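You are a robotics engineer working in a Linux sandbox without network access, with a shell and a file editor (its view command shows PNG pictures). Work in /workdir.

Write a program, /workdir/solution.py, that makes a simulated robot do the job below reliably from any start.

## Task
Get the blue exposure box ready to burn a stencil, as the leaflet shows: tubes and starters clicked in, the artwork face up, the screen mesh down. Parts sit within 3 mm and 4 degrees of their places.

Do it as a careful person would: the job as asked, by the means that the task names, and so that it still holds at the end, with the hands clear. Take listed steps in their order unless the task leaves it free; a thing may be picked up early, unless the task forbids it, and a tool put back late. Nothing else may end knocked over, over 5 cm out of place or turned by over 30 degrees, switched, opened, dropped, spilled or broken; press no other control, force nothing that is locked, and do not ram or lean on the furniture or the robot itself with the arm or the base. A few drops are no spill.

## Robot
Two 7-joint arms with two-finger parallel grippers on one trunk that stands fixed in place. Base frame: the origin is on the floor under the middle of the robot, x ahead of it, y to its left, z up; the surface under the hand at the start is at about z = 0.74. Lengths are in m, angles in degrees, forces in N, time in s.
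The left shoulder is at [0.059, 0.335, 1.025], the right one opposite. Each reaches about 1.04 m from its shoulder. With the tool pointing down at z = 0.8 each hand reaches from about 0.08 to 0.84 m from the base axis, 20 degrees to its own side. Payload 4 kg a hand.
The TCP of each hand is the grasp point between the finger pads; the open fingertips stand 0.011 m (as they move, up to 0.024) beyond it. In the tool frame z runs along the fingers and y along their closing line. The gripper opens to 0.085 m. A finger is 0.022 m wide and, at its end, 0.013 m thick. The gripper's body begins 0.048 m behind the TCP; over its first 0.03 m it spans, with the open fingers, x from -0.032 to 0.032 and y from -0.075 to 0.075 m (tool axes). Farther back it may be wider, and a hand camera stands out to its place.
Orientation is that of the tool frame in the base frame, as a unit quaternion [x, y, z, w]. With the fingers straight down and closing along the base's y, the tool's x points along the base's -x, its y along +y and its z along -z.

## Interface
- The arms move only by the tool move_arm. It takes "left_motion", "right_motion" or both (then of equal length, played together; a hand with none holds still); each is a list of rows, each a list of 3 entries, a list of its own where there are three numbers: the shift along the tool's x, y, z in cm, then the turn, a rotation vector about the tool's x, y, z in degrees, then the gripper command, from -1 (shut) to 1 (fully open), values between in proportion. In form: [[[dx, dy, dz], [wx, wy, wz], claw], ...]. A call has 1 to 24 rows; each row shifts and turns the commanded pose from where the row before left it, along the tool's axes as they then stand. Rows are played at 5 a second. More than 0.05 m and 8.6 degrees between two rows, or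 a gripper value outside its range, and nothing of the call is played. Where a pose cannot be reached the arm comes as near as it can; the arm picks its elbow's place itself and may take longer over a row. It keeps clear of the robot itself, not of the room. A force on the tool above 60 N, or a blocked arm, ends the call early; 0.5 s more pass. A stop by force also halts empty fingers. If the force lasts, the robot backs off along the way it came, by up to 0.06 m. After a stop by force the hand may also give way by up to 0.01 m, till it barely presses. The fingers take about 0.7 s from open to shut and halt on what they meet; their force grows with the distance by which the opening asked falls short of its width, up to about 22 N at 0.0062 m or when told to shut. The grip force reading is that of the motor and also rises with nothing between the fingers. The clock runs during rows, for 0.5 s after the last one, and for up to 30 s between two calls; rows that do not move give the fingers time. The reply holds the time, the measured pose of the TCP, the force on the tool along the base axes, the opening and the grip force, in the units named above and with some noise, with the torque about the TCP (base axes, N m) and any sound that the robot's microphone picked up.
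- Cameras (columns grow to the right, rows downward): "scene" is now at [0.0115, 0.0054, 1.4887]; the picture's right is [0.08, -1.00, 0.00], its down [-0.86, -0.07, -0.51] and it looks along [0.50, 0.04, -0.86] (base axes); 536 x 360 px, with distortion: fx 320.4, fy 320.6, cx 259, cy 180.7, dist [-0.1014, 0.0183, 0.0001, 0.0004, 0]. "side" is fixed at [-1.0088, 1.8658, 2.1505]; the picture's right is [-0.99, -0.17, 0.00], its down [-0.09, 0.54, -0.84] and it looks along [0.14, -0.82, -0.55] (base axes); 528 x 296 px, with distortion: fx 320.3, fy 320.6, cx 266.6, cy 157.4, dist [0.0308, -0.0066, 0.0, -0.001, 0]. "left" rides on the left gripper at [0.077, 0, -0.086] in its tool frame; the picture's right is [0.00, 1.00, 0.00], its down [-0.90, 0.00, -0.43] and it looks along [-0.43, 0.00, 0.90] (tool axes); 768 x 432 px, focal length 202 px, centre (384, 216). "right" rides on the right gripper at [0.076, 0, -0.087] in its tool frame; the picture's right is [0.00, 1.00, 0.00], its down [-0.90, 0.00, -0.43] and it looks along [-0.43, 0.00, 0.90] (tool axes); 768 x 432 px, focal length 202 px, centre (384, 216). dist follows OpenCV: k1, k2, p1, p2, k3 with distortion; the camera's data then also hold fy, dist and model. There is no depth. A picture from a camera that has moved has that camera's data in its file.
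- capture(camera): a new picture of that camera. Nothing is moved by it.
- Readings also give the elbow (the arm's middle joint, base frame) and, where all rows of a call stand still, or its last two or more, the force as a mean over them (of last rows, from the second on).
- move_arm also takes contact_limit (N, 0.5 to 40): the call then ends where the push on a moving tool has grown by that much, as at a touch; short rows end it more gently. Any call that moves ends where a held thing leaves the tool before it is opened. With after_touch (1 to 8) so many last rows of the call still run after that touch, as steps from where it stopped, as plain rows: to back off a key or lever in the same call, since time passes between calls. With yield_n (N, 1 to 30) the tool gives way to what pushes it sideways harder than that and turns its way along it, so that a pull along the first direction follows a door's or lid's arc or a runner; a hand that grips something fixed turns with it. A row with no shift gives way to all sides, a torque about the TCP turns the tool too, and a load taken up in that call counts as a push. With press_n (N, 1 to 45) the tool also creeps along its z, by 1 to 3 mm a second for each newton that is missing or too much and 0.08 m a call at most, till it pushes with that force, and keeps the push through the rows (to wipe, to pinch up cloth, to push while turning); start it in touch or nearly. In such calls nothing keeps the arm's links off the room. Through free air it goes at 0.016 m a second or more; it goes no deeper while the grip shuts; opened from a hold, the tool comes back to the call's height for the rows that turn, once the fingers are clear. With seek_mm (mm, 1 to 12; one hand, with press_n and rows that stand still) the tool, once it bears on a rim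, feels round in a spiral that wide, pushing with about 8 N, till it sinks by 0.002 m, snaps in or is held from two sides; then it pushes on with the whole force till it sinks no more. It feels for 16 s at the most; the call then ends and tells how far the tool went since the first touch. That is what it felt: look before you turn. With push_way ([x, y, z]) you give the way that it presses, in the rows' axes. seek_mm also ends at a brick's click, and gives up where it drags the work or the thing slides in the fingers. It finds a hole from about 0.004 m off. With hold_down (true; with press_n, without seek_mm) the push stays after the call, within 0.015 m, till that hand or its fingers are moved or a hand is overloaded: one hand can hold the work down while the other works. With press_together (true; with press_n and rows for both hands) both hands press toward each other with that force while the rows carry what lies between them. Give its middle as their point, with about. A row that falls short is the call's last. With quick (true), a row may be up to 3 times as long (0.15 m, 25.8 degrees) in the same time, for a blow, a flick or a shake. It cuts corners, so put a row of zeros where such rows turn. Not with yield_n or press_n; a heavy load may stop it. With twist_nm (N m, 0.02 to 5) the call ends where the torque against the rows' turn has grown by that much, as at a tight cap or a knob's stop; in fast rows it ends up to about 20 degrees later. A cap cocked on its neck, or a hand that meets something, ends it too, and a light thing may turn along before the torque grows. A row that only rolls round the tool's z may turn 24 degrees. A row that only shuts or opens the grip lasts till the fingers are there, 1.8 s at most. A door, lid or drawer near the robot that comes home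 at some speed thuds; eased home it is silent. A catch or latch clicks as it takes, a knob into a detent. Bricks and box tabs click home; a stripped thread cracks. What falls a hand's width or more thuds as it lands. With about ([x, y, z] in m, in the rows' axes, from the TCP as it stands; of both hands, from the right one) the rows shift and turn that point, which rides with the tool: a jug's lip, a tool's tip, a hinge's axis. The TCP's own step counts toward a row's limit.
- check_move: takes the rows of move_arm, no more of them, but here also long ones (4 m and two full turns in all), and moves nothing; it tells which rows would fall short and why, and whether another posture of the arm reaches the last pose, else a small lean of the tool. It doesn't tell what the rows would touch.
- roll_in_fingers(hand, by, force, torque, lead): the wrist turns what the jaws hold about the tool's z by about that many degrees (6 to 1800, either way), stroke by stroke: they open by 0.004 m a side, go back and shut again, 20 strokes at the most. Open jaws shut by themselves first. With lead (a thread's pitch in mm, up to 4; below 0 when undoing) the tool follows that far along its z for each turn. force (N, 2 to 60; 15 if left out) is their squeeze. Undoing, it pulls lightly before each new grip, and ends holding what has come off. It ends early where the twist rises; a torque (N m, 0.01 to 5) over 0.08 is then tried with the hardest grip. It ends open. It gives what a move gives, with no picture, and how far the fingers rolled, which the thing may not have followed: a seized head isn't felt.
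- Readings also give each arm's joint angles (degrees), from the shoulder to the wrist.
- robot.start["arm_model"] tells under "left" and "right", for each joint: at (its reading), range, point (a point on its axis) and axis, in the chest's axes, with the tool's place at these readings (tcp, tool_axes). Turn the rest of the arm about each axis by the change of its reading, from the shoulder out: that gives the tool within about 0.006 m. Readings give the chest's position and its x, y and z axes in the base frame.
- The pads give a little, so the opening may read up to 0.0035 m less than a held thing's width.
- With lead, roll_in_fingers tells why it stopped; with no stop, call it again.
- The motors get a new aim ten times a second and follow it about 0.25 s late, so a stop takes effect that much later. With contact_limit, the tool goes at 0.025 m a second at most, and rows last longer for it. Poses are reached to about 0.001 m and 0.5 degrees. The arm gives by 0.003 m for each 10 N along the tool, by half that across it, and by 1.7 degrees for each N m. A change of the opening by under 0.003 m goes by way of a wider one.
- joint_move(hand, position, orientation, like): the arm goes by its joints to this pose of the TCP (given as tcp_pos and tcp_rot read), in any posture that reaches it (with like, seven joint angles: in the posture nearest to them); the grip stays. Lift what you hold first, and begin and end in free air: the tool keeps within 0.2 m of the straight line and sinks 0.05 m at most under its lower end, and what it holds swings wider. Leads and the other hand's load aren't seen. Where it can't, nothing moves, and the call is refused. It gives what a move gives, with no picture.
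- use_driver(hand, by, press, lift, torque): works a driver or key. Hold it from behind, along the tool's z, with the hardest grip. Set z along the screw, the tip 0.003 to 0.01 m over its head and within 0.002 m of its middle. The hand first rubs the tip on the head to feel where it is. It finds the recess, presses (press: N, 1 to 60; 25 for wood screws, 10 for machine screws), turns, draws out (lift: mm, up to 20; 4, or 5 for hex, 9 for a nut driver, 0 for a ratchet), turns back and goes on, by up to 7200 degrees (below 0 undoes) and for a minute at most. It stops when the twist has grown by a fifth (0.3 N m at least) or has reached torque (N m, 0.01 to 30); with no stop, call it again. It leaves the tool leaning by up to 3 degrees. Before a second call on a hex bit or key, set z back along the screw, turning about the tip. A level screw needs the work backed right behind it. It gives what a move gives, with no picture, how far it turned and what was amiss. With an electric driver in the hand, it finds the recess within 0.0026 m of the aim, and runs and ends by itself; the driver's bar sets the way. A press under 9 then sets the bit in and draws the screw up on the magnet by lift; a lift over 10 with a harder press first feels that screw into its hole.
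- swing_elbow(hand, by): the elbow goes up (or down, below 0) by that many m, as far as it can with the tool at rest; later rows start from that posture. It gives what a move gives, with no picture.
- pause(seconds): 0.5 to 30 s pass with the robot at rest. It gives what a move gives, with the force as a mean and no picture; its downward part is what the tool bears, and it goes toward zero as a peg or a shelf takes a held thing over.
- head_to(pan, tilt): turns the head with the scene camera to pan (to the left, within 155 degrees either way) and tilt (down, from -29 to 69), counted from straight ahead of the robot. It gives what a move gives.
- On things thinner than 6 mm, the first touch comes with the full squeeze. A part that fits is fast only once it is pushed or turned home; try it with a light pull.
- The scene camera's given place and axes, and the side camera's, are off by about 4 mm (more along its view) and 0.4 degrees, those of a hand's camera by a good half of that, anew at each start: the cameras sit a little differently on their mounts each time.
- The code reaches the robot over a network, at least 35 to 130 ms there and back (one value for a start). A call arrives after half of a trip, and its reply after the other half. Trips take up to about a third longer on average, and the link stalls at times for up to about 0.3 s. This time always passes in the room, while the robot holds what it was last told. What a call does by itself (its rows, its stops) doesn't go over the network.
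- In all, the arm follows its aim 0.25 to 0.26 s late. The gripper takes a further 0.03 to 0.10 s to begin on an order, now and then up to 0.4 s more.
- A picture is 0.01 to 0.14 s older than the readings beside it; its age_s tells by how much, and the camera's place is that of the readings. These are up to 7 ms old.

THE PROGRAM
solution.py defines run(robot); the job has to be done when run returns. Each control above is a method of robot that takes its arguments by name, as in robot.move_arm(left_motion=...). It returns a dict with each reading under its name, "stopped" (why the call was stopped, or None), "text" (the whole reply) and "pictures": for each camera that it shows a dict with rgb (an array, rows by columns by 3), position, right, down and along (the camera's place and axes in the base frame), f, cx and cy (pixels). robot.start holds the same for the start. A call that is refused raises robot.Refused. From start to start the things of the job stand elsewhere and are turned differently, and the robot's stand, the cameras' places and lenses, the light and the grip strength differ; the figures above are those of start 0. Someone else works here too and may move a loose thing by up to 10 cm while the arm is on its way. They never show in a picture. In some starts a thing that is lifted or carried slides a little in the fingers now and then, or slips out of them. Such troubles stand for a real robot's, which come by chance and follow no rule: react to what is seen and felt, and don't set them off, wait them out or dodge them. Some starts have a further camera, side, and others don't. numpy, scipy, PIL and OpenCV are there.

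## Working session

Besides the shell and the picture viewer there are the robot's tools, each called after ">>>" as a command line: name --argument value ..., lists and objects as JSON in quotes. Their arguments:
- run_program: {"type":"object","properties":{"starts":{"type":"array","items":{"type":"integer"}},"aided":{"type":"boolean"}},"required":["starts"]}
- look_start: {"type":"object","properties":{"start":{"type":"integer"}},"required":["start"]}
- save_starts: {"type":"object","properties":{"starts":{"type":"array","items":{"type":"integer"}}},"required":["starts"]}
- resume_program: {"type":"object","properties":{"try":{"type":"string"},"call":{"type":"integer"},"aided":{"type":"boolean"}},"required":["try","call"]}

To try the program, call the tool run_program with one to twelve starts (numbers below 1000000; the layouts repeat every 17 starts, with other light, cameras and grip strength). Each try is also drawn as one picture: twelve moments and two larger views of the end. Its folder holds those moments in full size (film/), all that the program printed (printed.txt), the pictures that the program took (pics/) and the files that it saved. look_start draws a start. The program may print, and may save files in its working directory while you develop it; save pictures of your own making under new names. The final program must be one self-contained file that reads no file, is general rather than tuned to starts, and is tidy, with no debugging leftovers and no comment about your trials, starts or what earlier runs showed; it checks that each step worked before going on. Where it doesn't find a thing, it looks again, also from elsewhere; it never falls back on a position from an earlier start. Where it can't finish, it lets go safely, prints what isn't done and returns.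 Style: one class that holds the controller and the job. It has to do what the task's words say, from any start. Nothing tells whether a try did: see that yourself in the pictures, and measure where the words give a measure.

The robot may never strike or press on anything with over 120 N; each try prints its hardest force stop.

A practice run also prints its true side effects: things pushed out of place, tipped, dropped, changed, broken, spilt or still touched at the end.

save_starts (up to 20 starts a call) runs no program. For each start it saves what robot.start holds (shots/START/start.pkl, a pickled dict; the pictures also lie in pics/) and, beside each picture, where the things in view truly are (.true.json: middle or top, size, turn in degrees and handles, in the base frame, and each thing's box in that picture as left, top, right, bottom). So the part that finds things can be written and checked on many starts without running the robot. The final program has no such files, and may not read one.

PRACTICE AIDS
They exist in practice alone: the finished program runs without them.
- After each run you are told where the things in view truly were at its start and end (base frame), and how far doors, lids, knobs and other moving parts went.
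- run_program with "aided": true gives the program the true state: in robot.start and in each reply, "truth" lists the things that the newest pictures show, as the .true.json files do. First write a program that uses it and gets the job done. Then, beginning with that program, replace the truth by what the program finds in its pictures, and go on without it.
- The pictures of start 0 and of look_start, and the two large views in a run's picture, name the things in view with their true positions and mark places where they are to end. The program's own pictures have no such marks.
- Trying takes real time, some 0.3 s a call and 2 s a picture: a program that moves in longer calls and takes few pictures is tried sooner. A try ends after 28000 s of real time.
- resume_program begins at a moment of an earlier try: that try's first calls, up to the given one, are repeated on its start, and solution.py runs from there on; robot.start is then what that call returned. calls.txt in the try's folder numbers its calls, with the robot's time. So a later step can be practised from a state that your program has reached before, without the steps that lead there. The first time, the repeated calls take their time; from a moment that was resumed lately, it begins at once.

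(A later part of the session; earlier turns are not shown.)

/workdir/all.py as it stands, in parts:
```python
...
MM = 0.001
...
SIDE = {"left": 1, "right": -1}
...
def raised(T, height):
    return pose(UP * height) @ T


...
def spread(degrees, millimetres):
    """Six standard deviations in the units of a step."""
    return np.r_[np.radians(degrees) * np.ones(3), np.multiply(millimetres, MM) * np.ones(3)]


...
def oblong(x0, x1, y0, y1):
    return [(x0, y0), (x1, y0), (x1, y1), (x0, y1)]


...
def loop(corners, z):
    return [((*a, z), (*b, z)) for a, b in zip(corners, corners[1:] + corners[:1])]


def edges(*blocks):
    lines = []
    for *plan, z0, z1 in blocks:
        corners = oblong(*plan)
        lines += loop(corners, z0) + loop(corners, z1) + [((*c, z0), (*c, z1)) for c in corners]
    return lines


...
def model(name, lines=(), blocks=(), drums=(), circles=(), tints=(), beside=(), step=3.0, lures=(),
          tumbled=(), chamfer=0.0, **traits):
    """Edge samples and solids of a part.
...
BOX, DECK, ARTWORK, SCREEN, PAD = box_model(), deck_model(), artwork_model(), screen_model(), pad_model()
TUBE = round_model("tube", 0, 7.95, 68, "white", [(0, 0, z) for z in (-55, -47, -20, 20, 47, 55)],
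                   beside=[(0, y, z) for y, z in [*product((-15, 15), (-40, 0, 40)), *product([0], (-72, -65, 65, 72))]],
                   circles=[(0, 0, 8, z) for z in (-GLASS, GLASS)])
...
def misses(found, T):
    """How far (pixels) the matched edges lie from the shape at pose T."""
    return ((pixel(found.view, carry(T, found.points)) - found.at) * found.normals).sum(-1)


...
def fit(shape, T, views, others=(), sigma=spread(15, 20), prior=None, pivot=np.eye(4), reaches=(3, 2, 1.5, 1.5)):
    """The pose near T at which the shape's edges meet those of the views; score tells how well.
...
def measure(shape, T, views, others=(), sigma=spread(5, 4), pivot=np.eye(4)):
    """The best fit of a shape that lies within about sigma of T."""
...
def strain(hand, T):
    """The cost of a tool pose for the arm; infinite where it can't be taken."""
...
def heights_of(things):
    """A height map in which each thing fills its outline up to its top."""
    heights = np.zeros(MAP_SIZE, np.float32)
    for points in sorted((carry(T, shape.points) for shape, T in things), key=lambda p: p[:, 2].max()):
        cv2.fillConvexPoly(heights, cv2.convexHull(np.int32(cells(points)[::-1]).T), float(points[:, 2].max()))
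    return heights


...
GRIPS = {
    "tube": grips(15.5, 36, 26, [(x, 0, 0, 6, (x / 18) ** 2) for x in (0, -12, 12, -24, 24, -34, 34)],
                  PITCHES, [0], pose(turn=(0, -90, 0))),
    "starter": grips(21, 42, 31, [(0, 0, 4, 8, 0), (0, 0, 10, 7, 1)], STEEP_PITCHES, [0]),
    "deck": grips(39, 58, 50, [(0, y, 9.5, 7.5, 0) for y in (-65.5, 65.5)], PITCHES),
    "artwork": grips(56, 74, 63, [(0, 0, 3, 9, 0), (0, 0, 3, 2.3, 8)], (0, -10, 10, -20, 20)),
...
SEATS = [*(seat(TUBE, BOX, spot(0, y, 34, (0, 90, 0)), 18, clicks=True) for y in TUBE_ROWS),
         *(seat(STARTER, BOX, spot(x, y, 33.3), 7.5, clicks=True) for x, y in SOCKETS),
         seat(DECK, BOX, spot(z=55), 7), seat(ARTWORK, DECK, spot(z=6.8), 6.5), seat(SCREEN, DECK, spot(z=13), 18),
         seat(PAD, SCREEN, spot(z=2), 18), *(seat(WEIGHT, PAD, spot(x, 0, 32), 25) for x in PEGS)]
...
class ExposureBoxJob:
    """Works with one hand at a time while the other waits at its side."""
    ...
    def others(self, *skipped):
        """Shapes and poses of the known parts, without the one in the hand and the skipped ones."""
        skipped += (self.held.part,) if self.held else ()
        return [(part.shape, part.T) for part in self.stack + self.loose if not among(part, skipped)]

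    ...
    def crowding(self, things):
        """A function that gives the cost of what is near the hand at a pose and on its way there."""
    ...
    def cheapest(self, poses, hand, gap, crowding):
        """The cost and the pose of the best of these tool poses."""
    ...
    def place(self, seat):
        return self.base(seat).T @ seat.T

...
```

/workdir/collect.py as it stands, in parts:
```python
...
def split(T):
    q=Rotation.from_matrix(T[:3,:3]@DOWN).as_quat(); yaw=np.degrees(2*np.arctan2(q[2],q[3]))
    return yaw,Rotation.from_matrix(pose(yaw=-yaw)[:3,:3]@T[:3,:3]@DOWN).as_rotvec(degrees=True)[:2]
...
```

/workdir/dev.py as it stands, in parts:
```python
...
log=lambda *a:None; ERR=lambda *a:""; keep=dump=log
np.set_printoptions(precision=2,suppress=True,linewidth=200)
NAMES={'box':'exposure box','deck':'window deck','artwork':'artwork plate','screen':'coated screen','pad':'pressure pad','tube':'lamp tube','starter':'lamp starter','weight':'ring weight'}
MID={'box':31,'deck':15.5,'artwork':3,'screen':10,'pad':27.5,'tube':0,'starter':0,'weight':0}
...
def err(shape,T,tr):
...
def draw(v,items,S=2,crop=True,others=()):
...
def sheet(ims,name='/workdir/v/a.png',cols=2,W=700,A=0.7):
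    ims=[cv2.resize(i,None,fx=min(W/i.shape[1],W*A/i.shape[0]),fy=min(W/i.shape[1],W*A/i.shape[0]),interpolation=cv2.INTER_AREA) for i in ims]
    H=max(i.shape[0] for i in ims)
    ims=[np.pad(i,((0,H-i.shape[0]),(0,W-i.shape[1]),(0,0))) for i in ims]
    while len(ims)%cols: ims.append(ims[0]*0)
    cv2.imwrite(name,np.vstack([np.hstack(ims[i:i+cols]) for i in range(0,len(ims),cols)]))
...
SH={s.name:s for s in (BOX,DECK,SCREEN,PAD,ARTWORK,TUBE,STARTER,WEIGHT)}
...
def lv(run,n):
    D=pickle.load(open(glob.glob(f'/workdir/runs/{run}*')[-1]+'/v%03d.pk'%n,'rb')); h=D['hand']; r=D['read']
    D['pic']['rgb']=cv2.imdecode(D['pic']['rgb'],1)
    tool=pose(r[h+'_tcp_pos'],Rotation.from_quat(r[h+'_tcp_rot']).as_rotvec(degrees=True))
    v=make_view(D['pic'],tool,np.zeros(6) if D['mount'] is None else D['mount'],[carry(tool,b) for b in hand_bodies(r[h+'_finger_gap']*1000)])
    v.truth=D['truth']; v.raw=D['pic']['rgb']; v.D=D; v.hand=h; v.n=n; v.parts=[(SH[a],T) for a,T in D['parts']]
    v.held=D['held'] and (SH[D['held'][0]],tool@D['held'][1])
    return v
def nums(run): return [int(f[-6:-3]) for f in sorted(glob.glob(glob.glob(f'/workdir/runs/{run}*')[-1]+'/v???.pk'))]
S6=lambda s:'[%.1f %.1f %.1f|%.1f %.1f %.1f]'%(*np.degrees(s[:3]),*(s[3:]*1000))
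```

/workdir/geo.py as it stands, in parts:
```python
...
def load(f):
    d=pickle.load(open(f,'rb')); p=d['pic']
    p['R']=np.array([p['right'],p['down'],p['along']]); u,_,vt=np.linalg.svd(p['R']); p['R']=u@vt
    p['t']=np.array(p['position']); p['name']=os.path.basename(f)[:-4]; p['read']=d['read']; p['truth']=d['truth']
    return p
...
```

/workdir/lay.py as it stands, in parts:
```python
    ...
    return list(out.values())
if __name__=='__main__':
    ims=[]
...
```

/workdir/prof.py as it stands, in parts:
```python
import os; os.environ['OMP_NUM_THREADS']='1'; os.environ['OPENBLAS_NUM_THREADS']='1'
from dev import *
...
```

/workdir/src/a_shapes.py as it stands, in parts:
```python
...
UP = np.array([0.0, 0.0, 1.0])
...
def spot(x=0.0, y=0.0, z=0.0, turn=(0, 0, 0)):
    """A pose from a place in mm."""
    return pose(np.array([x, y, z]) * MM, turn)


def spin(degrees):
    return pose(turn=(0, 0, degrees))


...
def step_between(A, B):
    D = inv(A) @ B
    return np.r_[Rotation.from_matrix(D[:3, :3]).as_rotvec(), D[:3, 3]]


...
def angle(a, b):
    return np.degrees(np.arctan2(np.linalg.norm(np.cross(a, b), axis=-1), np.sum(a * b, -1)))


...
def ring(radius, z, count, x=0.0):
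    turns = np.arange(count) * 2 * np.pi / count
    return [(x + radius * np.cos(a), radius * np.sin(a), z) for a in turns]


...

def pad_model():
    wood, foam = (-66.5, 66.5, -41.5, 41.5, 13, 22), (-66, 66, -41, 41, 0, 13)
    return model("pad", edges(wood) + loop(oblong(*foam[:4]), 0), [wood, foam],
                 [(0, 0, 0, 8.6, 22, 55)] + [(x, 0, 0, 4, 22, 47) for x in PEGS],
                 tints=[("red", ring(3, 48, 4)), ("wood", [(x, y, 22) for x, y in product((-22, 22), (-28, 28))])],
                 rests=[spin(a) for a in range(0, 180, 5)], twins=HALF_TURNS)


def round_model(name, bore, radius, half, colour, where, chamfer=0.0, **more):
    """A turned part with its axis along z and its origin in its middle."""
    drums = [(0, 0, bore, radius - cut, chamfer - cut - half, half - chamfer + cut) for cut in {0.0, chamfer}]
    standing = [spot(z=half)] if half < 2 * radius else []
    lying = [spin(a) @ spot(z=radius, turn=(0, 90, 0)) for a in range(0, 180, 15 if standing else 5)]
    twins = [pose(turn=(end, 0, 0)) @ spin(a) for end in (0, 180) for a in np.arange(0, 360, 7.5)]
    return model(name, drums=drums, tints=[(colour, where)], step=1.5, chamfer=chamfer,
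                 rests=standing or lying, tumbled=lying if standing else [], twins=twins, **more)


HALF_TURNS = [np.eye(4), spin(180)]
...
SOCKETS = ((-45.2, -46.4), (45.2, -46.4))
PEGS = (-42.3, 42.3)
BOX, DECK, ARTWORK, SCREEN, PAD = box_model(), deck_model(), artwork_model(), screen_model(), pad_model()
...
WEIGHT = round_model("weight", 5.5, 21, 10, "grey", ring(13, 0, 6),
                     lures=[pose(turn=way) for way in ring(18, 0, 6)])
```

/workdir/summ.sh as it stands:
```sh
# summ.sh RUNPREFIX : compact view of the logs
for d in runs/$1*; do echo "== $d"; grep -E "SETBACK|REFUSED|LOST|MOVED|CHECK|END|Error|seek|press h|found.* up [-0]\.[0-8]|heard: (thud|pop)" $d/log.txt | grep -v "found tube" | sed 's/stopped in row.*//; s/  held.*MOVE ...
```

```bash
cd /workdir
c() { sed -n "/^ *$2 /,/^ *$3 /p" runs/015_start$1/log.txt | sed 's/stopped in row.*F \[/stop F [/' | cut -c1-140; }; c 53 303 372; echo; c 54 83 87; echo; c 55 72 86
```

```text
303  at grip False [-0.1 0.1 -0.1|-1.5 1.2 0.6]
304  gap 18.2
308   held 0.64 [-0.5 -0.1 0.3|1.0 -0.1 -0.1] | 0.55 0.68  222 true-prior(0.5 0.2 0.9) tilt 1
310   held 0.71 [-0.1 -0.2 -0.3|1.1 -0.3 -0.0] | 0.67 0.74  225 true-prior(1.0 -0.5 1.0) tilt 18
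312   held 0.69 [-0.4 -0.1 -0.1|1.2 -0.4 -0.0] | 0.63 0.72  223 true-prior(1.0 0.4 1.0) tilt 1
312  confirm screen 0.82 984 [0.6 0.5 0.0|-0.4 0.3 0.8] e(-0.6 0.3 0.7)
315   held 0.62 [-0.4 -0.1 0.3|1.2 -0.4 -0.0] | 0.59 0.66  225 true-prior(1.4 0.0 0.8) tilt 0
315  confirm screen 0.82 1120 [0.0 -0.0 -0.0|-0.1 -0.0 -0.0] e(-0.5 0.3 0.7)
319  hover [-0.4 0.2 -0.1|-0.1 -0.5 -0.3] tilt 0 roll 84
320     > {'contact_limit': 4} stop F [0.2, 0.0, 1.1]
320  down True False h 0.3 [-0.1 0.3 -0.1|-0.3 -0.7 -0.3]
321   held 0.70 [0.2 -0.4 -0.0|0.9 -0.3 0.0] | 0.60 0.73  224 true-prior(0.5 -0.6 0.5) tilt 0
321  in seat 1.3 mm 0.7 deg h 0.2
322  centre [-0.5 -0.4  0.3]
329  confirm pad 0.79 667 [1.6 -0.1 0.4|-0.0 2.0 -0.5] e(1.0 0.6 1.0)
329 CHECK pad 1.4 mm 1.5 deg [ 1.2  0.7 -0.2] False
329 CHECK pad 1.4 mm 1.5 deg [ 1.2  0.7 -0.2] False
329 plan weight left 2.3 [0.   0.   0.01] gc 0.0 tilt 1 roll 2
334  confirm weight 0.86 362 [-0.6 0.3 -13.3|-0.9 0.3 -0.3] e(0.2 -0.1 0.4)
334 plan weight left 2.3 [0.   0.   0.01] gc 0.0 tilt 0 roll -34
336  confirm weight 0.87 541 [-0.0 0.0 -0.0|-0.0 0.1 0.4] e(0.1 0.1 0.8)
339  at grip False [0.1 0.0 -0.5|0.3 1.2 -0.3]
340  gap 39.0
343   held 0.94 [0.0 0.0 0.0|-0.7 -0.4 0.1] | 0.94 0.95  99 true-prior(-0.6 0.1 1.0) tilt 1
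345   held 0.93 [0.1 0.0 -0.0|-0.7 -0.6 0.1] | 0.93 0.94  97 true-prior(-0.5 0.3 1.3) tilt 1
345  confirm pad 0.76 561 [-1.9 0.3 -0.0|0.1 -1.5 -1.2] e(0.6 0.1 -0.3)
348   held 0.94 [0.1 -0.0 -0.0|-0.6 -0.3 0.1] | 0.94 0.95  100 true-prior(-0.1 -0.0 0.9) tilt 1
348  confirm pad 0.78 704 [0.4 -0.5 -0.0|0.2 0.3 -0.3] e(0.6 0.2 -0.6)
352  hover [-0.0 -0.2 -0.2|-0.4 0.1 1.0] tilt 0 roll -35
353     > {'contact_limit': 4} stop F [-1.0, -0.1, -1.2]
353  down True False h 3.4 [-0.0 -0.2 0.3|-0.1 0.4 -3.4]
354  press h 3.3
355   held 0.73 [0.1 0.1 0.0|-0.4 -0.8 0.0] | 0.77 0.74  90 true-prior(-0.4 -0.5 1.0) tilt 0
355  in seat 3.4 mm 0.1 deg h 3.4
358   held 0.94 [0.0 -0.0 0.0|-0.8 -0.5 0.1] | 0.94 0.95  98 true-prior(-0.4 -0.0 0.5) tilt 0
360   held 0.93 [0.1 0.0 -0.0|-0.9 -0.7 0.1] | 0.93 0.94  98 true-prior(-0.4 -0.2 0.8) tilt 0
360  confirm pad 0.79 538 [-0.9 0.5 -0.0|-0.3 -0.1 0.5] e(-0.2 0.5 -0.1)
363   held 0.95 [0.1 -0.0 -0.0|-0.6 -0.3 0.1] | 0.95 0.95  100 true-prior(-0.5 -0.1 0.7) tilt 1
363  confirm pad 0.80 722 [0.6 -0.6 -0.1|0.4 0.4 -0.8] e(-0.1 0.5 -0.8)
367  hover [-0.4 0.1 0.2|-0.1 -0.4 0.4] tilt 1 roll -35
368     > {'contact_limit': 4} stop F [-0.2, 0.4, -1.3]
368  down True False h 3.7 [0.4 -0.1 -0.3|-0.6 -0.4 -3.7]
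369  press h 3.5
370     > {'press_n': 9, 'seek_mm': 2.5} the left tool went since the first touch: [0.0029, -0.0006, -0.0001] F [0.6, 3.7, 6.4]
370  seek h 3.5 [0.5 -0.0 0.4|2.0 -2.7 -3.4]
371   held 0.82 [-0.0 -0.0 0.0|-0.5 -0.4 -0.0] | 0.81 0.82  82 true-prior(-0.6 0.4 0.8) tilt 0
371  in seat 5.0 mm 0.5 deg h 3.6
374   held 0.95 [-0.0 -0.2 0.0|-0.9 -0.4 0.0] | 0.94 0.95  99 true-prior(-1.0 0.4 1.1) tilt 0
376   held 0.95 [0.1 -0.2 0.0|-0.5 -0.5 0.0] | 0.94 0.96  97 true-prior(-0.2 -0.1 1.0) tilt 1
376  confirm pad 0.77 569 [-0.3 1.6 0.8|0.4 0.0 1.1] e(-0.3 0.6 0.2)
379   held 0.95 [0.0 -0.2 0.0|-0.8 -0.4 0.0] | 0.94 0.96  98 true-prior(-0.8 0.5 0.3) tilt 1
379  confirm pad 0.80 713 [0.7 -1.2 -0.2|0.5 0.5 -1.4] e(-0.2 0.8 -1.1)
383  hover [0.3 -0.1 0.2|0.2 0.3 0.1] tilt 1 roll -34
384     > {'contact_limit': 4} stop F [0.0, 0.7, -1.5]
384  down True False h 3.8 [0.3 -0.1 0.3|0.4 1.0 -3.8]
385  press h 3.6
386     > {'press_n': 9, 'seek_mm': 3.0} the left tool went since the first touch: [0.0006, 0.0046, 0.0] F [-1.6, -3.3, 6.5]
386  seek h 3.5 [-0.1 0.6 -0.3|-3.3 -2.8 -3.5]
387   held 0.76 [-0.1 -0.3 0.0|-0.4 -0.4 -0.0] | 0.75 0.79  93 true-prior(-0.4 0.0 0.7) tilt 0
387  in seat 5.1 mm 0.6 deg h 3.5
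390   held 0.92 [0.1 -0.3 0.0|-1.1 -0.4 0.0] | 0.67 0.92  98 true-prior(-0.4 -0.0 1.0) tilt 1
392   held 0.92 [0.1 -0.2 0.0|-0.6 -0.6 0.1] | 0.91 0.93  99 true-prior(-0.3 -0.2 0.7) tilt 1
392  confirm pad 0.75 543 [1.2 0.9 -0.5|-4.5 3.5 2.0] e(0.8 0.8 0.9)
395   held 0.94 [0.0 -0.3 0.0|-0.6 -0.5 0.0] | 0.94 0.95  99 true-prior(-0.4 -0.5 0.4) tilt 2
395  confirm pad 0.71 733 [-0.0 0.3 0.1|-0.1 -0.1 0.1] e(0.7 0.8 1.0)
397  hover [0.2 -0.2 0.1|0.2 -0.3 -0.0] tilt 2 roll -35
398     > {'contact_limit': 4} stop F [0.6, -0.3, -1.0]
398  down True False h 1.1 [-0.2 0.2 0.1|-1.3 0.1 -1.1]
399   held 0.83 [-0.1 -0.3 -0.2|-0.6 -0.6 -0.1] | 0.94 0.84  77 true-prior(-0.3 -0.2 0.3) tilt 2
399  in seat 1.7 mm 0.3 deg h 1.3
400  centre [-0.1 -0.2  1.8]
407  confirm weight 0.87 321 [-1.5 -0.0 55.6|-0.2 0.0 -1.9] e(0.7 0.6 0.0)
407 CHECK weight 0.2 mm 1.8 deg [-0.2  0.  -0.2] False
407 CHECK weight 0.2 mm 1.8 deg [-0.2  0.  -0.2] False
407 plan weight left 2.3 [0.   0.   0.01] gc 0.0 tilt 1 roll 43
411  confirm weight 0.85 361 [-0.8 -0.5 2.0|-0.1 -0.4 -0.2] e(0.2 -0.4 0.1)
411 plan weight left 2.3 [0.   0.   0.01] gc 0.0 tilt 0 roll -38
413  confirm weight 0.87 539 [-0.0 0.0 0.0|0.1 0.2 0.7] e(0.3 -0.2 0.8)
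417  at grip False [0.1 -0.1 -0.3|0.1 -0.2 -0.7]
418  gap 39.1
421   held 0.89 [-0.0 -0.0 -0.0|-0.1 -0.3 0.1] | 0.89 0.90  98 true-prior(-0.1 -0.6 0.7) tilt 2
423   held 0.90 [-0.1 -0.0 0.0|-0.1 -0.5 0.1] | 0.90 0.90  99 true-prior(-0.3 0.4 0.6) tilt 2
425   held 0.98 [0.0 -0.0 -0.0|-0.3 -0.0 0.1] | 0.98 0.98  97 true-prior(-0.2 0.2 1.3) tilt 2
425  confirm pad 0.76 711 [-1.1 -1.0 -0.3|0.5 -0.3 0.8] e(0.9 0.9 1.8)
428   held 0.94 [0.1 -0.1 -0.0|0.1 -0.6 0.1] | 0.94 0.94  100 true-prior(0.2 -0.4 1.1) tilt 0
428  confirm pad 0.77 791 [-0.1 -0.0 -0.0|0.0 -0.0 -0.1] e(0.9 0.9 1.7)
432  hover [-0.2 -0.1 -0.1|-0.8 -0.6 0.5] tilt 0 roll -24
433     > {'contact_limit': 4} stop F [-0.1, 0.1, -1.9]
433  down True False h 0.5 [-0.2 -0.1 -0.1|0.2 -0.1 -0.5]
434   held 0.83 [0.1 0.0 0.0|0.1 -0.7 -0.0] | 0.91 0.83  91 true-prior(0.2 0.3 0.8) tilt 0
434  in seat 0.6 mm 0.2 deg h 0.6
441  confirm weight 0.84 342 [0.0 0.2 -11.5|0.1 -0.5 -0.7] e(0.8 0.3 0.2)
441 CHECK weight 0.6 mm 0.4 deg [ 0.3 -0.5 -0.1] False
441 CHECK weight 0.6 mm 0.4 deg [ 0.3 -0.5 -0.1] False
443 END real 1371 s, sim 818.8
```

```bash
cd /workdir && cat > q1.py <<'E'
from dev import *
ims=[]
for run,n in (('015_start53',299),('015_start53',308),('015_start53',329),('015_start53',363)):
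    if n not in nums(run): n=max(k for k in nums(run) if k<n)
    v=lv(run,n)
    T=[T for s,T in v.parts if s is PAD][0]
    oth=[p for p in v.parts if p[0] is not PAD]
    ims.append(draw(v,[(PAD,T)],S=5,others=oth))
sheet(ims,cols=2,W=900,A=0.8)
E
python q1.py; c() { awk -v a=$2 -v b=$3 '$1>=a && $1<=b' runs/015_start$1/log.txt | sed 's/stopped in row.*F \[/stop F [/' | cut -c1-170; };  c 54 83 87; grep "^ *8[456] " runs/015_start54/log.txt | grep -o "stopped.*"| cut -c1-250; echo; c 55 72 86
```

```text
 85     > {} left hand out of reach, approached as far as the arm can: row 23 (row 23: the arm would meet the other arm; sh F [-0.3, -0.3, -0.1] J [ 76  53  -1  29  28 11
 86 SETBACK the left arm didn't get where it was sent

 73  hover [0.1 0.1 -0.0|0.6 -0.5 0.3] tilt 15 roll 19
 74     > {'contact_limit': 4} heard: snap / stop F [-1.0, -1.2, 0.9]
 74  down True True h 1.2 [-0.2 -0.1 0.1|0.5 -0.3 -1.2]
 75   held 0.70 [0.2 -0.0 0.0|-0.9 -0.8 0.0] | 0.64 0.75  125 true-prior(0.2 -0.4 0.6) tilt 12
 75  in seat 1.3 mm 0.6 deg h 1.3
 76     > {} heard: pop F [0.3, 1.2, -0.1]
 80     > {'contact_limit': 8} heard: snap F [-1.5, -1.7, 5.7]
 86  confirm tube 0.57 304 [-0.3 -2.1 0.7|0.8 -0.0 -0.2] e(-1.0 0.0 0.8)
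 86 CHECK tube 0.5 mm 1.6 deg [0.2 0.  0.4] True
 86 CHECK tube 0.5 mm 1.6 deg [0.2 0.  0.4] True
 86 plan tube right 2.4 [-0.02  0.    0.02] gc 0.8 tilt 17 roll -28
```

View /workdir/v/a.png

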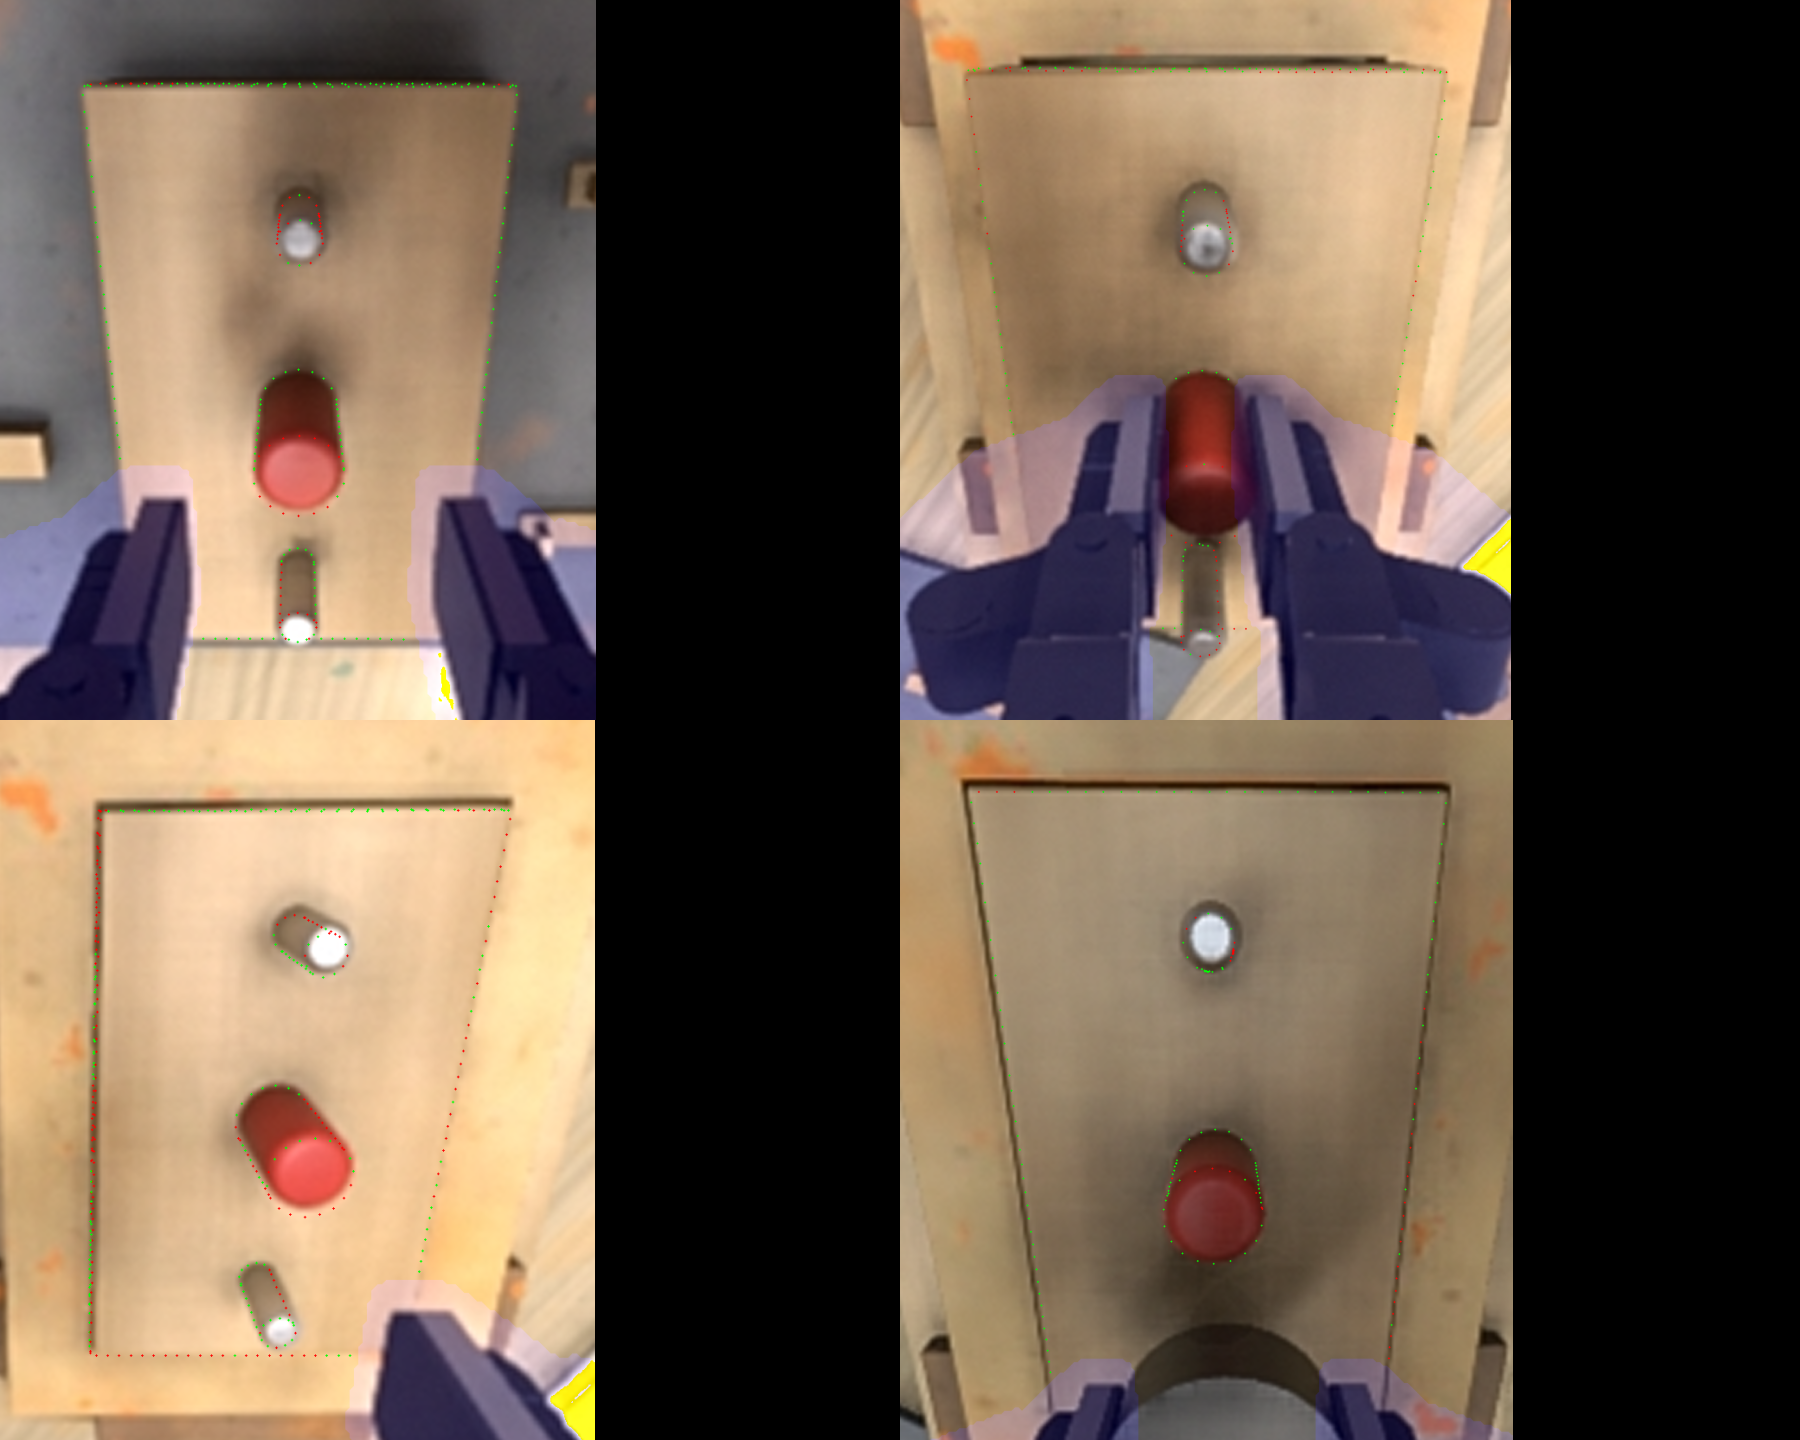

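```bash
cd /workdir && cat > q5.py <<'E'
import os; os.environ['OMP_NUM_THREADS']='1'; os.environ['OPENBLAS_NUM_THREADS']='1'
from dev import *
def groups_for(name,runs,tag='confirm'):
    out=[]
    for run in runs:
        L=open(f'runs/{run}/log.txt').read().splitlines(); N=nums(run)
        g=[i for i,l in enumerate(L) if 'at grip' in l and f'confirm {name}' in ''.join(L[max(0,i-2):i])]
        n=int(L[g[0]].split()[0]); out.append([lv(run,k) for k in N if k<n][-3:])
    return out
if __name__=='__main__':
    runs=[os.path.basename(r) for r in sorted(glob.glob('runs/015*'))]
    G=groups_for('pad',runs)
    P=dict(wx=66.5,wy=41.5,top=22,kr=9,kc=1.5,kz=55,pr=4.4,pc=1,pz=47,px=42.3,wz=13,fi=0.5)
    def mk(p):
        p=SimpleNamespace(**p); wood,foam=(-p.wx,p.wx,-p.wy,p.wy,p.wz,p.top),(p.fi-p.wx,p.wx-p.fi,p.fi-p.wy,p.wy-p.fi,0,p.wz)
        posts=[(0,p.kr,p.kc,p.kz),(p.px,p.pr,p.pc,p.pz),(-p.px,p.pr,p.pc,p.pz)]
        return model('pad',edges(wood)+loop(oblong(*foam[:4]),0),[wood,foam],[(x,0,0,r,p.top,z-c) for x,r,c,z in posts],circles=[(x,0,r-c,z) for x,r,c,z in posts],step=1.5)
    Ts=[[T for s,T in g[-1].parts if s is PAD][0] for g in G]
    def sc(p):
        sh=mk(p); tot=[]
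        for g,T in zip(G,Ts):
            f=fit(sh,T,g,(),spread(3,5),reaches=(1.5,1.5))
            m=np.concatenate([misses(x,f.T) for x in f.matches]); su=np.concatenate([x.sure for x in f.matches])
            tot.append((su/(1+(m/0.45)**2)).mean())
        return np.mean(tot)
    best=sc(P); print(best)
    for d in (0.6,0.3,0.15):
        for k in P:
            if k=='top': continue
            for sg in (1,-1):
                while True:
                    Q=dict(P); Q[k]+=sg*d*(2 if k in('kz','pz','wz') else 1); s=sc(Q)
                    if s>best+2e-4: best,P=s,Q
                    else: break
        print(round(best,4),{k:round(v,2) for k,v in P.items()})
    sh=mk(P)
    for g,T in zip(G,Ts):
        f=fit(sh,T,g,(),spread(3,5)); print(round(f.score,2),err(PAD,f.T,g[-1].truth)[:2])
E
time python q5.py
```

```text
0.566547289579345
0.6858 {'wx': 65.9, 'wy': 40.9, 'top': 22, 'kr': 8.4, 'kc': 0.9, 'kz': 55, 'pr': 5.0, 'pc': 1.6, 'pz': 47, 'px': 42.9, 'wz': 17.8, 'fi': 1.7}
0.7264 {'wx': 65.9, 'wy': 41.2, 'top': 22, 'kr': 8.7, 'kc': 1.2, 'kz': 55, 'pr': 5.0, 'pc': 1.9, 'pz': 47, 'px': 42.9, 'wz': 22.0, 'fi': 2.0}
0.7367 {'wx': 66.2, 'wy': 41.2, 'top': 22, 'kr': 8.7, 'kc': 1.35, 'kz': 55, 'pr': 5.15, 'pc': 2.05, 'pz': 47.3, 'px': 42.9, 'wz': 22.0, 'fi': 2.0}
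0.84 (array([ 0.8 , -0.44,  0.62]), np.float64(-0.32798355898013654))
0.91 (array([-1.49, -0.04,  2.09]), np.float64(0.39797794567095934))
0.9 (array([-0.51,  0.04,  2.02]), np.float64(0.12551138779485882))
0.86 (array([ 0.14, -0.61,  2.29]), np.float64(-0.3375469861946385))
0.92 (array([-0.79,  0.52,  1.72]), np.float64(0.4848607061767467))
0.9 (array([-0.03, -1.14,  2.1 ]), np.float64(0.440865068674384))
real	0m48.111s
user	0m43.056s
sys	0m2.540s
```

```bash
cd /workdir && python - <<'E'
s=open('q5.py').read()
s=s.replace("P=dict(wx=66.5,wy=41.5,top=22,kr=9,kc=1.5,kz=55,pr=4.4,pc=1,pz=47,px=42.3,wz=13,fi=0.5)","P=dict(wx=66.5,wy=41.5,top=22,kr=8.8,kc=1.4,kz=55,pr=5,pc=2,pz=47,px=42.9,wz=13,fi=0.5); print([t for t in G[0][-1].truth if 'pad' in t['name']])")
s=s.replace("    def sc(p):","    Ts=[raised(T,(0.5-err(PAD,T,g[-1].truth)[0][2])*MM) for T,g in zip(Ts,G)]\n    def sc(p):")
s=s.replace("f=fit(sh,T,g,(),spread(3,5),reaches=(1.5,1.5))","f=fit(sh,T,g,(),spread(3,(5,5,0.01)),reaches=(2,1.5,1.5))")
s=s.replace("if k=='top': continue","if k in('wz','fi'): continue")
open('q5.py','w').write(s)
E
python q5.py; grep -h "out of reach" runs/015_start54/log.txt | cut -c1-400; grep -n "^8[3-6] " runs/015_start54/calls.txt;  awk '$1>=79 && $1<=86' runs/015_start54/log.txt | cut -c1-200
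```

```text
[{'name': 'pressure pad', 'centre': [0.698, 0.046, 0.767], 'size': [0.133, 0.083, 0.055], 'yaw': 90.0, 'tilt': 0, 'foot_top_z': [0.74, 0.795]}]
0.6114940678048233
0.6179 {'wx': 66.5, 'wy': 41.5, 'top': 22, 'kr': 8.8, 'kc': 0.8, 'kz': 55, 'pr': 5, 'pc': 2, 'pz': 48.2, 'px': 43.5, 'wz': 13, 'fi': 0.5}
0.6258 {'wx': 66.5, 'wy': 41.2, 'top': 22, 'kr': 8.8, 'kc': 0.8, 'kz': 54.4, 'pr': 5, 'pc': 2, 'pz': 48.8, 'px': 43.2, 'wz': 13, 'fi': 0.5}
0.6365 {'wx': 66.35, 'wy': 41.2, 'top': 22.75, 'kr': 8.8, 'kc': 0.5, 'kz': 54.4, 'pr': 5, 'pc': 2, 'pz': 48.8, 'px': 43.05, 'wz': 13, 'fi': 0.5}
0.78 (array([ 1.01, -0.05, -0.78]), np.float64(-0.3506319879987103))
0.85 (array([-1.36, -0.49,  1.09]), np.float64(0.3689326211230082))
0.87 (array([-0.66,  0.34,  0.86]), np.float64(0.157922319901445))
0.84 (array([ 0.02, -1.05,  0.68]), np.float64(-0.2544301148973318))
0.88 (array([-0.87,  0.89,  0.32]), np.float64(0.4474304246292604))
0.87 (array([ 0.11, -1.48,  0.77]), np.float64(0.4834580598007392))
 85     > {} left hand out of reach, approached as far as the arm can: row 23 (row 23: the arm would meet the other arm; sh F [-0.3, -0.3, -0.1] J [ 76  53  -1  29  28 110  14]
83:83 192.6 s move_arm
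84:84 193.4 s move_arm
85:85 198.6 s move_arm
86:86 200.6 s move_arm
 82  confirm tube 0.51 304 [0.1 0.3 0.1|-1.3 -0.1 -2.2] e(0.9 -1.5 0.9)
 82 CHECK tube 0.7 mm 0.6 deg [-0.4 -0.1  0.6] True
 82 CHECK tube 0.7 mm 0.6 deg [-0.4 -0.1  0.6] True
 82 plan tube left 40.1 [-0.02  0.   -0.04] gc 5.0 tilt 31 roll -20
 85     > {} left hand out of reach, approached as far as the arm can: row 23 (row 23: the arm would meet the other arm; sh F [-0.3, -0.3, -0.1] J [ 76  53  -1  29  28 110  14]
 86 SETBACK the left arm didn't get where it was sent
```

```bash
cd /workdir && cat >> dev.py <<'E'
def state(run,n):
    S=pickle.load(open(glob.glob(f'/workdir/runs/{run}*')[-1]+'/s%03d.pk'%n,'rb'))
    job=ExposureBoxJob(SimpleNamespace(start={})); job.hand=S['hand']; job.mounts=S['mounts']; job.clutter=S['clutter']
    job.stack=[SimpleNamespace(shape=SH[a],T=T) for a,T in S['stack']]; job.loose=[SimpleNamespace(shape=SH[a],T=T) for a,T in S['loose']]
    return job
def mapim(job,S=4):
    H=np.maximum(job.clutter,0); K=heights_of(job.others())
    im=np.dstack([np.clip((K-0.72)/0.12,0,1)*(K>0),np.clip((K-0.72)/0.12,0,1)*(K>0),np.clip((H-0.66)/0.25,0,1)])*255
    return cv2.resize(im[30:210,30:340][::-1,::-1].astype(np.uint8),None,fx=S,fy=S,interpolation=cv2.INTER_NEAREST)
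E
cat > q1.py <<'E'
from dev import *
import dev
dev.log=print
job=state('015_start54',82)
seat=SEATS[1]; part=[p for p in job.loose if p.shape is TUBE][0]; print(part.T[:3,3],part.T[:3,2])
for hand in SIDE:
    at_pick, at_seat = job.crowding(job.others()), job.crowding(job.others(part)); tw=np.array(TUBE.twins); out=[]
    for g in GRIPS['tube']:
        c,T=job.cheapest(part.T@tw@g.T,hand,g.opening,at_pick); c2,T2=job.cheapest(job.place(seat)@tw@g.T,hand,g.release,at_seat)
        out.append((round(g.cost+c+c2,1),round(g.cost,1),round(c,1),round(c2,1),T is not None and round(strain(hand,T),1),T2 is not None and round(strain(hand,T2),1)))
    print(hand,[tuple(map(float,o)) for o in sorted(out)[:4]])
cv2.imwrite('v/a.png',mapim(job))
E
python q1.py; grep "plan tube" runs/015_start54/log.txt
```

```text
[ 0.33 -0.17  0.76] [ 0.    1.   -0.04]
left [(15.4, 0.8, 14.0, 0.6, 7.8, 0.5), (16.0, 1.8, 14.0, 0.2, 11.1, 0.1), (16.3, 2.1, 13.5, 0.6, 11.3, 0.5), (16.3, 2.1, 13.6, 0.6, 7.4, 0.5)]
right [(16.9, 2.1, 12.3, 2.4, 10.1, 2.2), (17.3, 2.1, 13.5, 1.6, 11.3, 1.4), (17.4, 3.9, 11.0, 2.5, 8.0, 2.0), (17.9, 3.9, 12.2, 1.7, 9.3, 1.2)]
 51 plan tube right 4.3 [-0.02  0.    0.  ] gc 0.0 tilt 3 roll 0
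 56 plan tube right 4.3 [-0.02  0.    0.  ] gc 0.0 tilt 2 roll -1
 82 plan tube left 40.1 [-0.02  0.   -0.04] gc 5.0 tilt 31 roll -20
113 plan tube right 2.1 [-0.02  0.    0.  ] gc 0.0 tilt 4 roll 58
117 plan tube right 2.1 [-0.02  0.    0.  ] gc 0.0 tilt 1 roll 57
```

View /workdir/v/a.png

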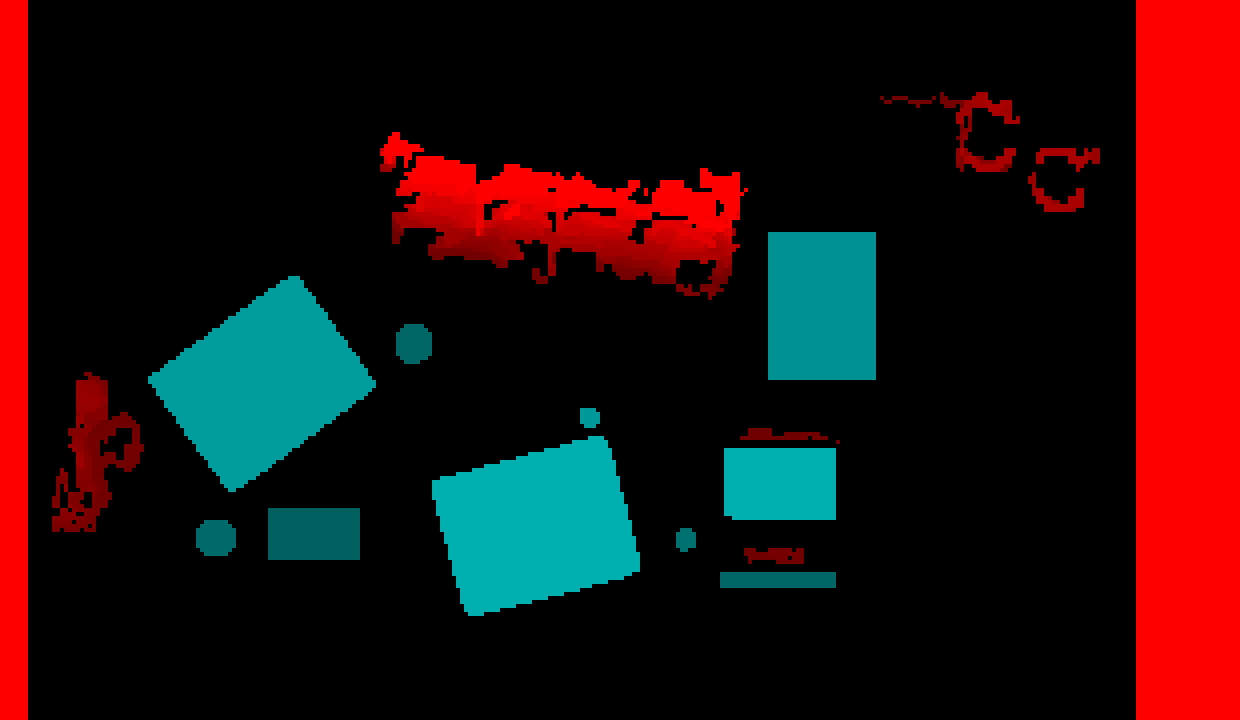

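```bash
cd /workdir && python - <<'E'
p='src/a_shapes.py'; s=open(p).read()
i=s.index('def pad_model'); j=s.index('def round_model')
s=s[:i]+'''def pad_model():
    wood, foam = (-66.4, 66.4, -41.3, 41.3, 13, 22.5), (-66, 66, -41, 41, 0, 13)
    posts = [(0, 8.8, 1.0, 54.8)] + [(x, 5, 2, 48.5) for x in PEGS]
    return model("pad", loop(oblong(*wood[:4]), 22.5) + loop(oblong(*foam[:4]), 0), [wood, foam],
                 [(x, 0, 0, radius, 22.5, top - chamfer) for x, radius, chamfer, top in posts],
                 [(x, 0, radius - chamfer, top) for x, radius, chamfer, top in posts], step=2.0,
                 tints=[("red", ring(3, 48, 4)), ("wood", [(x, y, 22.5) for x, y in product((-22, 22), (-28, 28))])],
                 rests=[spin(a) for a in range(0, 180, 5)], twins=HALF_TURNS)


'''+s[j:]
s=s.replace("PEGS = (-42.3, 42.3)","PEGS = (-42.8, 42.8)")
open(p,'w').write(s)
E
cat > q6.py <<'E'
import os; os.environ['OMP_NUM_THREADS']='1'; os.environ['OPENBLAS_NUM_THREADS']='1'
from dev import *
for run in [os.path.basename(r) for r in sorted(glob.glob('runs/015*'))]:
    L=open(f'runs/{run}/log.txt').read().splitlines(); N=nums(run); last=None
    seated=False
    for i,l in enumerate(L):
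        if 'confirm pad' not in l: continue
        n=int(l.split()[0]); seated=seated or 'CHECK pad' in L[i+1]
        if not seated or (last and n-last<5): continue
        last=n
        vs=[lv(run,k) for k in N if n-4<=k<=n]
        for v in vs: v.load=[v.held] if v.held else []
        P=dict((s.name,T) for s,T in vs[-1].parts); oth=[p for p in vs[-1].parts if p[0] not in (PAD,) and not (vs[-1].held and p[0] is WEIGHT)]
        sc=measure(SCREEN,P['screen'],vs,[p for p in oth if p[0] is not SCREEN]+[(PAD,P['pad'])],spread(1.5,3))
        f=measure(PAD,P['pad'],vs,oth,spread(1.5,3))
        tw=min((sc.T@spot(z=1.5)@t for t in PAD.twins),key=lambda T:angle(T[:3,0],f.T[:3,0]))
        g=measure(PAD,tw,vs,oth,spread((0.01,0.01,1),(1.5,1.5,0.01)))
        tr={t['name']:t for t in vs[-1].truth if 'centre' in t}
        rel=tw[:3,:3].T@(np.subtract(tr['pressure pad']['centre'],tr['coated screen']['centre']))*1000
        print(run[-2:],n,len(vs),'scr %.2f tilt %.1f z %.1f'%(sc.score,angle(sc.T[:3,2],UP),sc.T[2,3]*1000-808),'| free %.2f'%f.score,S6(step_between(tw,f.T)),'| flat %.2f'%g.score,S6(step_between(tw,g.T))[9:],'true',rel[:2].round(1))
E
python q6.py
```

```text
51 373 2 scr 0.80 tilt 0.2 z -0.7 | free 0.83 [-0.8 -0.3 -0.5|1.4 -0.9 -0.1] | flat 0.82  -0.5|1.2 -0.5 -0.0] true [ 1.1 -0. ]
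51 392 2 scr 0.84 tilt 0.0 z 0.5 | free 0.84 [-0.6 0.1 -0.4|0.4 -0.5 0.7] | flat 0.83 0 -0.3|0.7 -0.1 0.0] true [ 1. -0.]
51 425 2 scr 0.81 tilt 1.3 z -1.2 | free 0.77 [-1.1 0.7 -0.2|1.1 -0.4 0.6] | flat 0.72  -0.2|1.2 -0.1 0.0] true [1.3 0.3]
51 437 2 scr 0.82 tilt 1.3 z -1.3 | free 0.75 [-0.7 0.9 -0.3|0.8 -0.5 0.4] | flat 0.71  -0.4|1.0 -0.3 0.0] true [1.3 0.3]
51 453 2 scr 0.77 tilt 1.5 z -0.4 | free 0.80 [-1.3 -0.1 -0.0|-0.7 -0.9 -0.6] | flat 0.72  0.1|-0.6 -0.7 -0.0] true [-1.  -0.5]
52 324 2 scr 0.88 tilt 0.5 z -0.1 | free 0.84 [0.4 0.2 -0.1|-1.5 -1.1 -0.5] | flat 0.82 -0.1|-1.4 -1.3 -0.0] true [-0.8 -1.4]
52 345 2 scr 0.88 tilt 0.6 z -0.4 | free 0.82 [1.0 -0.2 -0.2|-1.2 -0.1 1.4] | flat 0.77 0 -0.4|-1.2 -0.8 0.0] true [-0.9 -1.2]
52 380 3 scr 0.85 tilt 0.4 z 0.1 | free 0.74 [1.5 0.7 -0.1|-0.0 -0.5 1.3] | flat 0.75 0.1|0.2 -1.4 -0.0] true [ 0.4 -2. ]
53 329 2 scr 0.82 tilt 0.5 z 0.2 | free 0.77 [-1.1 -0.1 -0.0|0.4 -0.9 -1.0] | flat 0.75 -0.0|0.3 -0.1 -0.0] true [-0.4 -0.7]
53 345 2 scr 0.79 tilt 0.6 z 0.1 | free 0.82 [0.4 -0.3 0.2|-0.1 -0.8 -0.4] | flat 0.80  0.2|-0.3 -1.0 -0.0] true [-0.7 -1. ]
53 360 2 scr 0.78 tilt 0.5 z 0.2 | free 0.81 [0.2 -0.5 0.1|-0.1 -0.5 -0.8] | flat 0.82 0 0.1|-0.4 -0.7 -0.0] true [-0.1 -0.1]
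53 376 2 scr 0.79 tilt 0.4 z 0.0 | free 0.83 [0.3 0.1 0.6|1.0 -0.4 -1.1] | flat 0.79 0.7|0.9 -0.6 -0.0] true [1.4 0.1]
53 392 2 scr 0.82 tilt 0.1 z 0.2 | free 0.78 [1.0 0.4 0.1|-1.5 2.0 2.0] | flat 0.73  -0.1|-1.2 1.4 0.0] true [-1.1  2. ]
53 425 3 scr 0.84 tilt 0.1 z 0.5 | free 0.73 [1.5 0.1 -0.0|-1.1 2.4 1.3] | flat 0.68 -0.3|-1.2 1.6 0.0] true [-1.1  1.9]
54 368 2 scr 0.80 tilt 0.7 z -0.2 | free 0.82 [1.6 -0.1 -0.1|-0.6 0.5 -0.8] | flat 0.78 0 0.0|-0.5 -0.5 -0.0] true [-1.1  0.1]
54 389 3 scr 0.76 tilt 0.2 z 0.5 | free 0.79 [-1.2 -0.2 -0.1|-0.3 -0.8 0.9] | flat 0.75 0 -0.1|-0.4 -0.2 0.0] true [-0.9  0.3]
54 424 2 scr 0.85 tilt 0.5 z -0.2 | free 0.76 [-0.5 -0.0 0.3|0.9 -1.0 1.6] | flat 0.74 0.1|0.6 -0.5 -0.0] true [ 0.1 -0.1]
55 333 2 scr 0.85 tilt 0.4 z -0.3 | free 0.81 [0.1 -0.3 0.2|-0.1 0.8 -0.2] | flat 0.81 0 0.2|-0.2 0.8 -0.0] true [-0.4  0.8]
55 351 3 scr 0.84 tilt 0.2 z -0.1 | free 0.79 [0.6 -0.1 0.2|-0.5 1.2 0.3] | flat 0.77  0.2|-0.5 0.9 0.0] true [-0.5  0.8]
55 385 2 scr 0.80 tilt 0.1 z 0.5 | free 0.75 [-1.7 -0.2 0.5|-0.3 -1.0 0.4] | flat 0.69  0.5|-0.5 -0.2 0.0] true [-0.  0.]
56 321 2 scr 0.86 tilt 0.5 z -0.5 | free 0.80 [1.3 0.4 0.2|-0.9 -0.2 1.0] | flat 0.80 0.3|-0.7 -1.0 -0.0] true [-0.1 -0.1]
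56 341 3 scr 0.77 tilt 0.5 z 0.2 | free 0.79 [-0.6 -0.6 -0.1|0.1 -1.3 0.1] | flat 0.77 0 0.1|-0.2 -1.1 -0.0] true [ 0.1 -0.1]
56 358 3 scr 0.86 tilt 0.3 z 0.4 | free 0.78 [-0.8 -0.3 -0.1|1.4 -2.1 0.2] | flat 0.75 0 -0.1|1.3 -1.7 -0.0] true [ 1.4 -1.9]
56 392 2 scr 0.70 tilt 0.1 z 0.5 | free 0.71 [0.4 1.4 0.2|0.7 -1.2 2.0] | flat 0.64  0.1|1.1 -1.1 0.0] true [ 1.4 -1.8]
```

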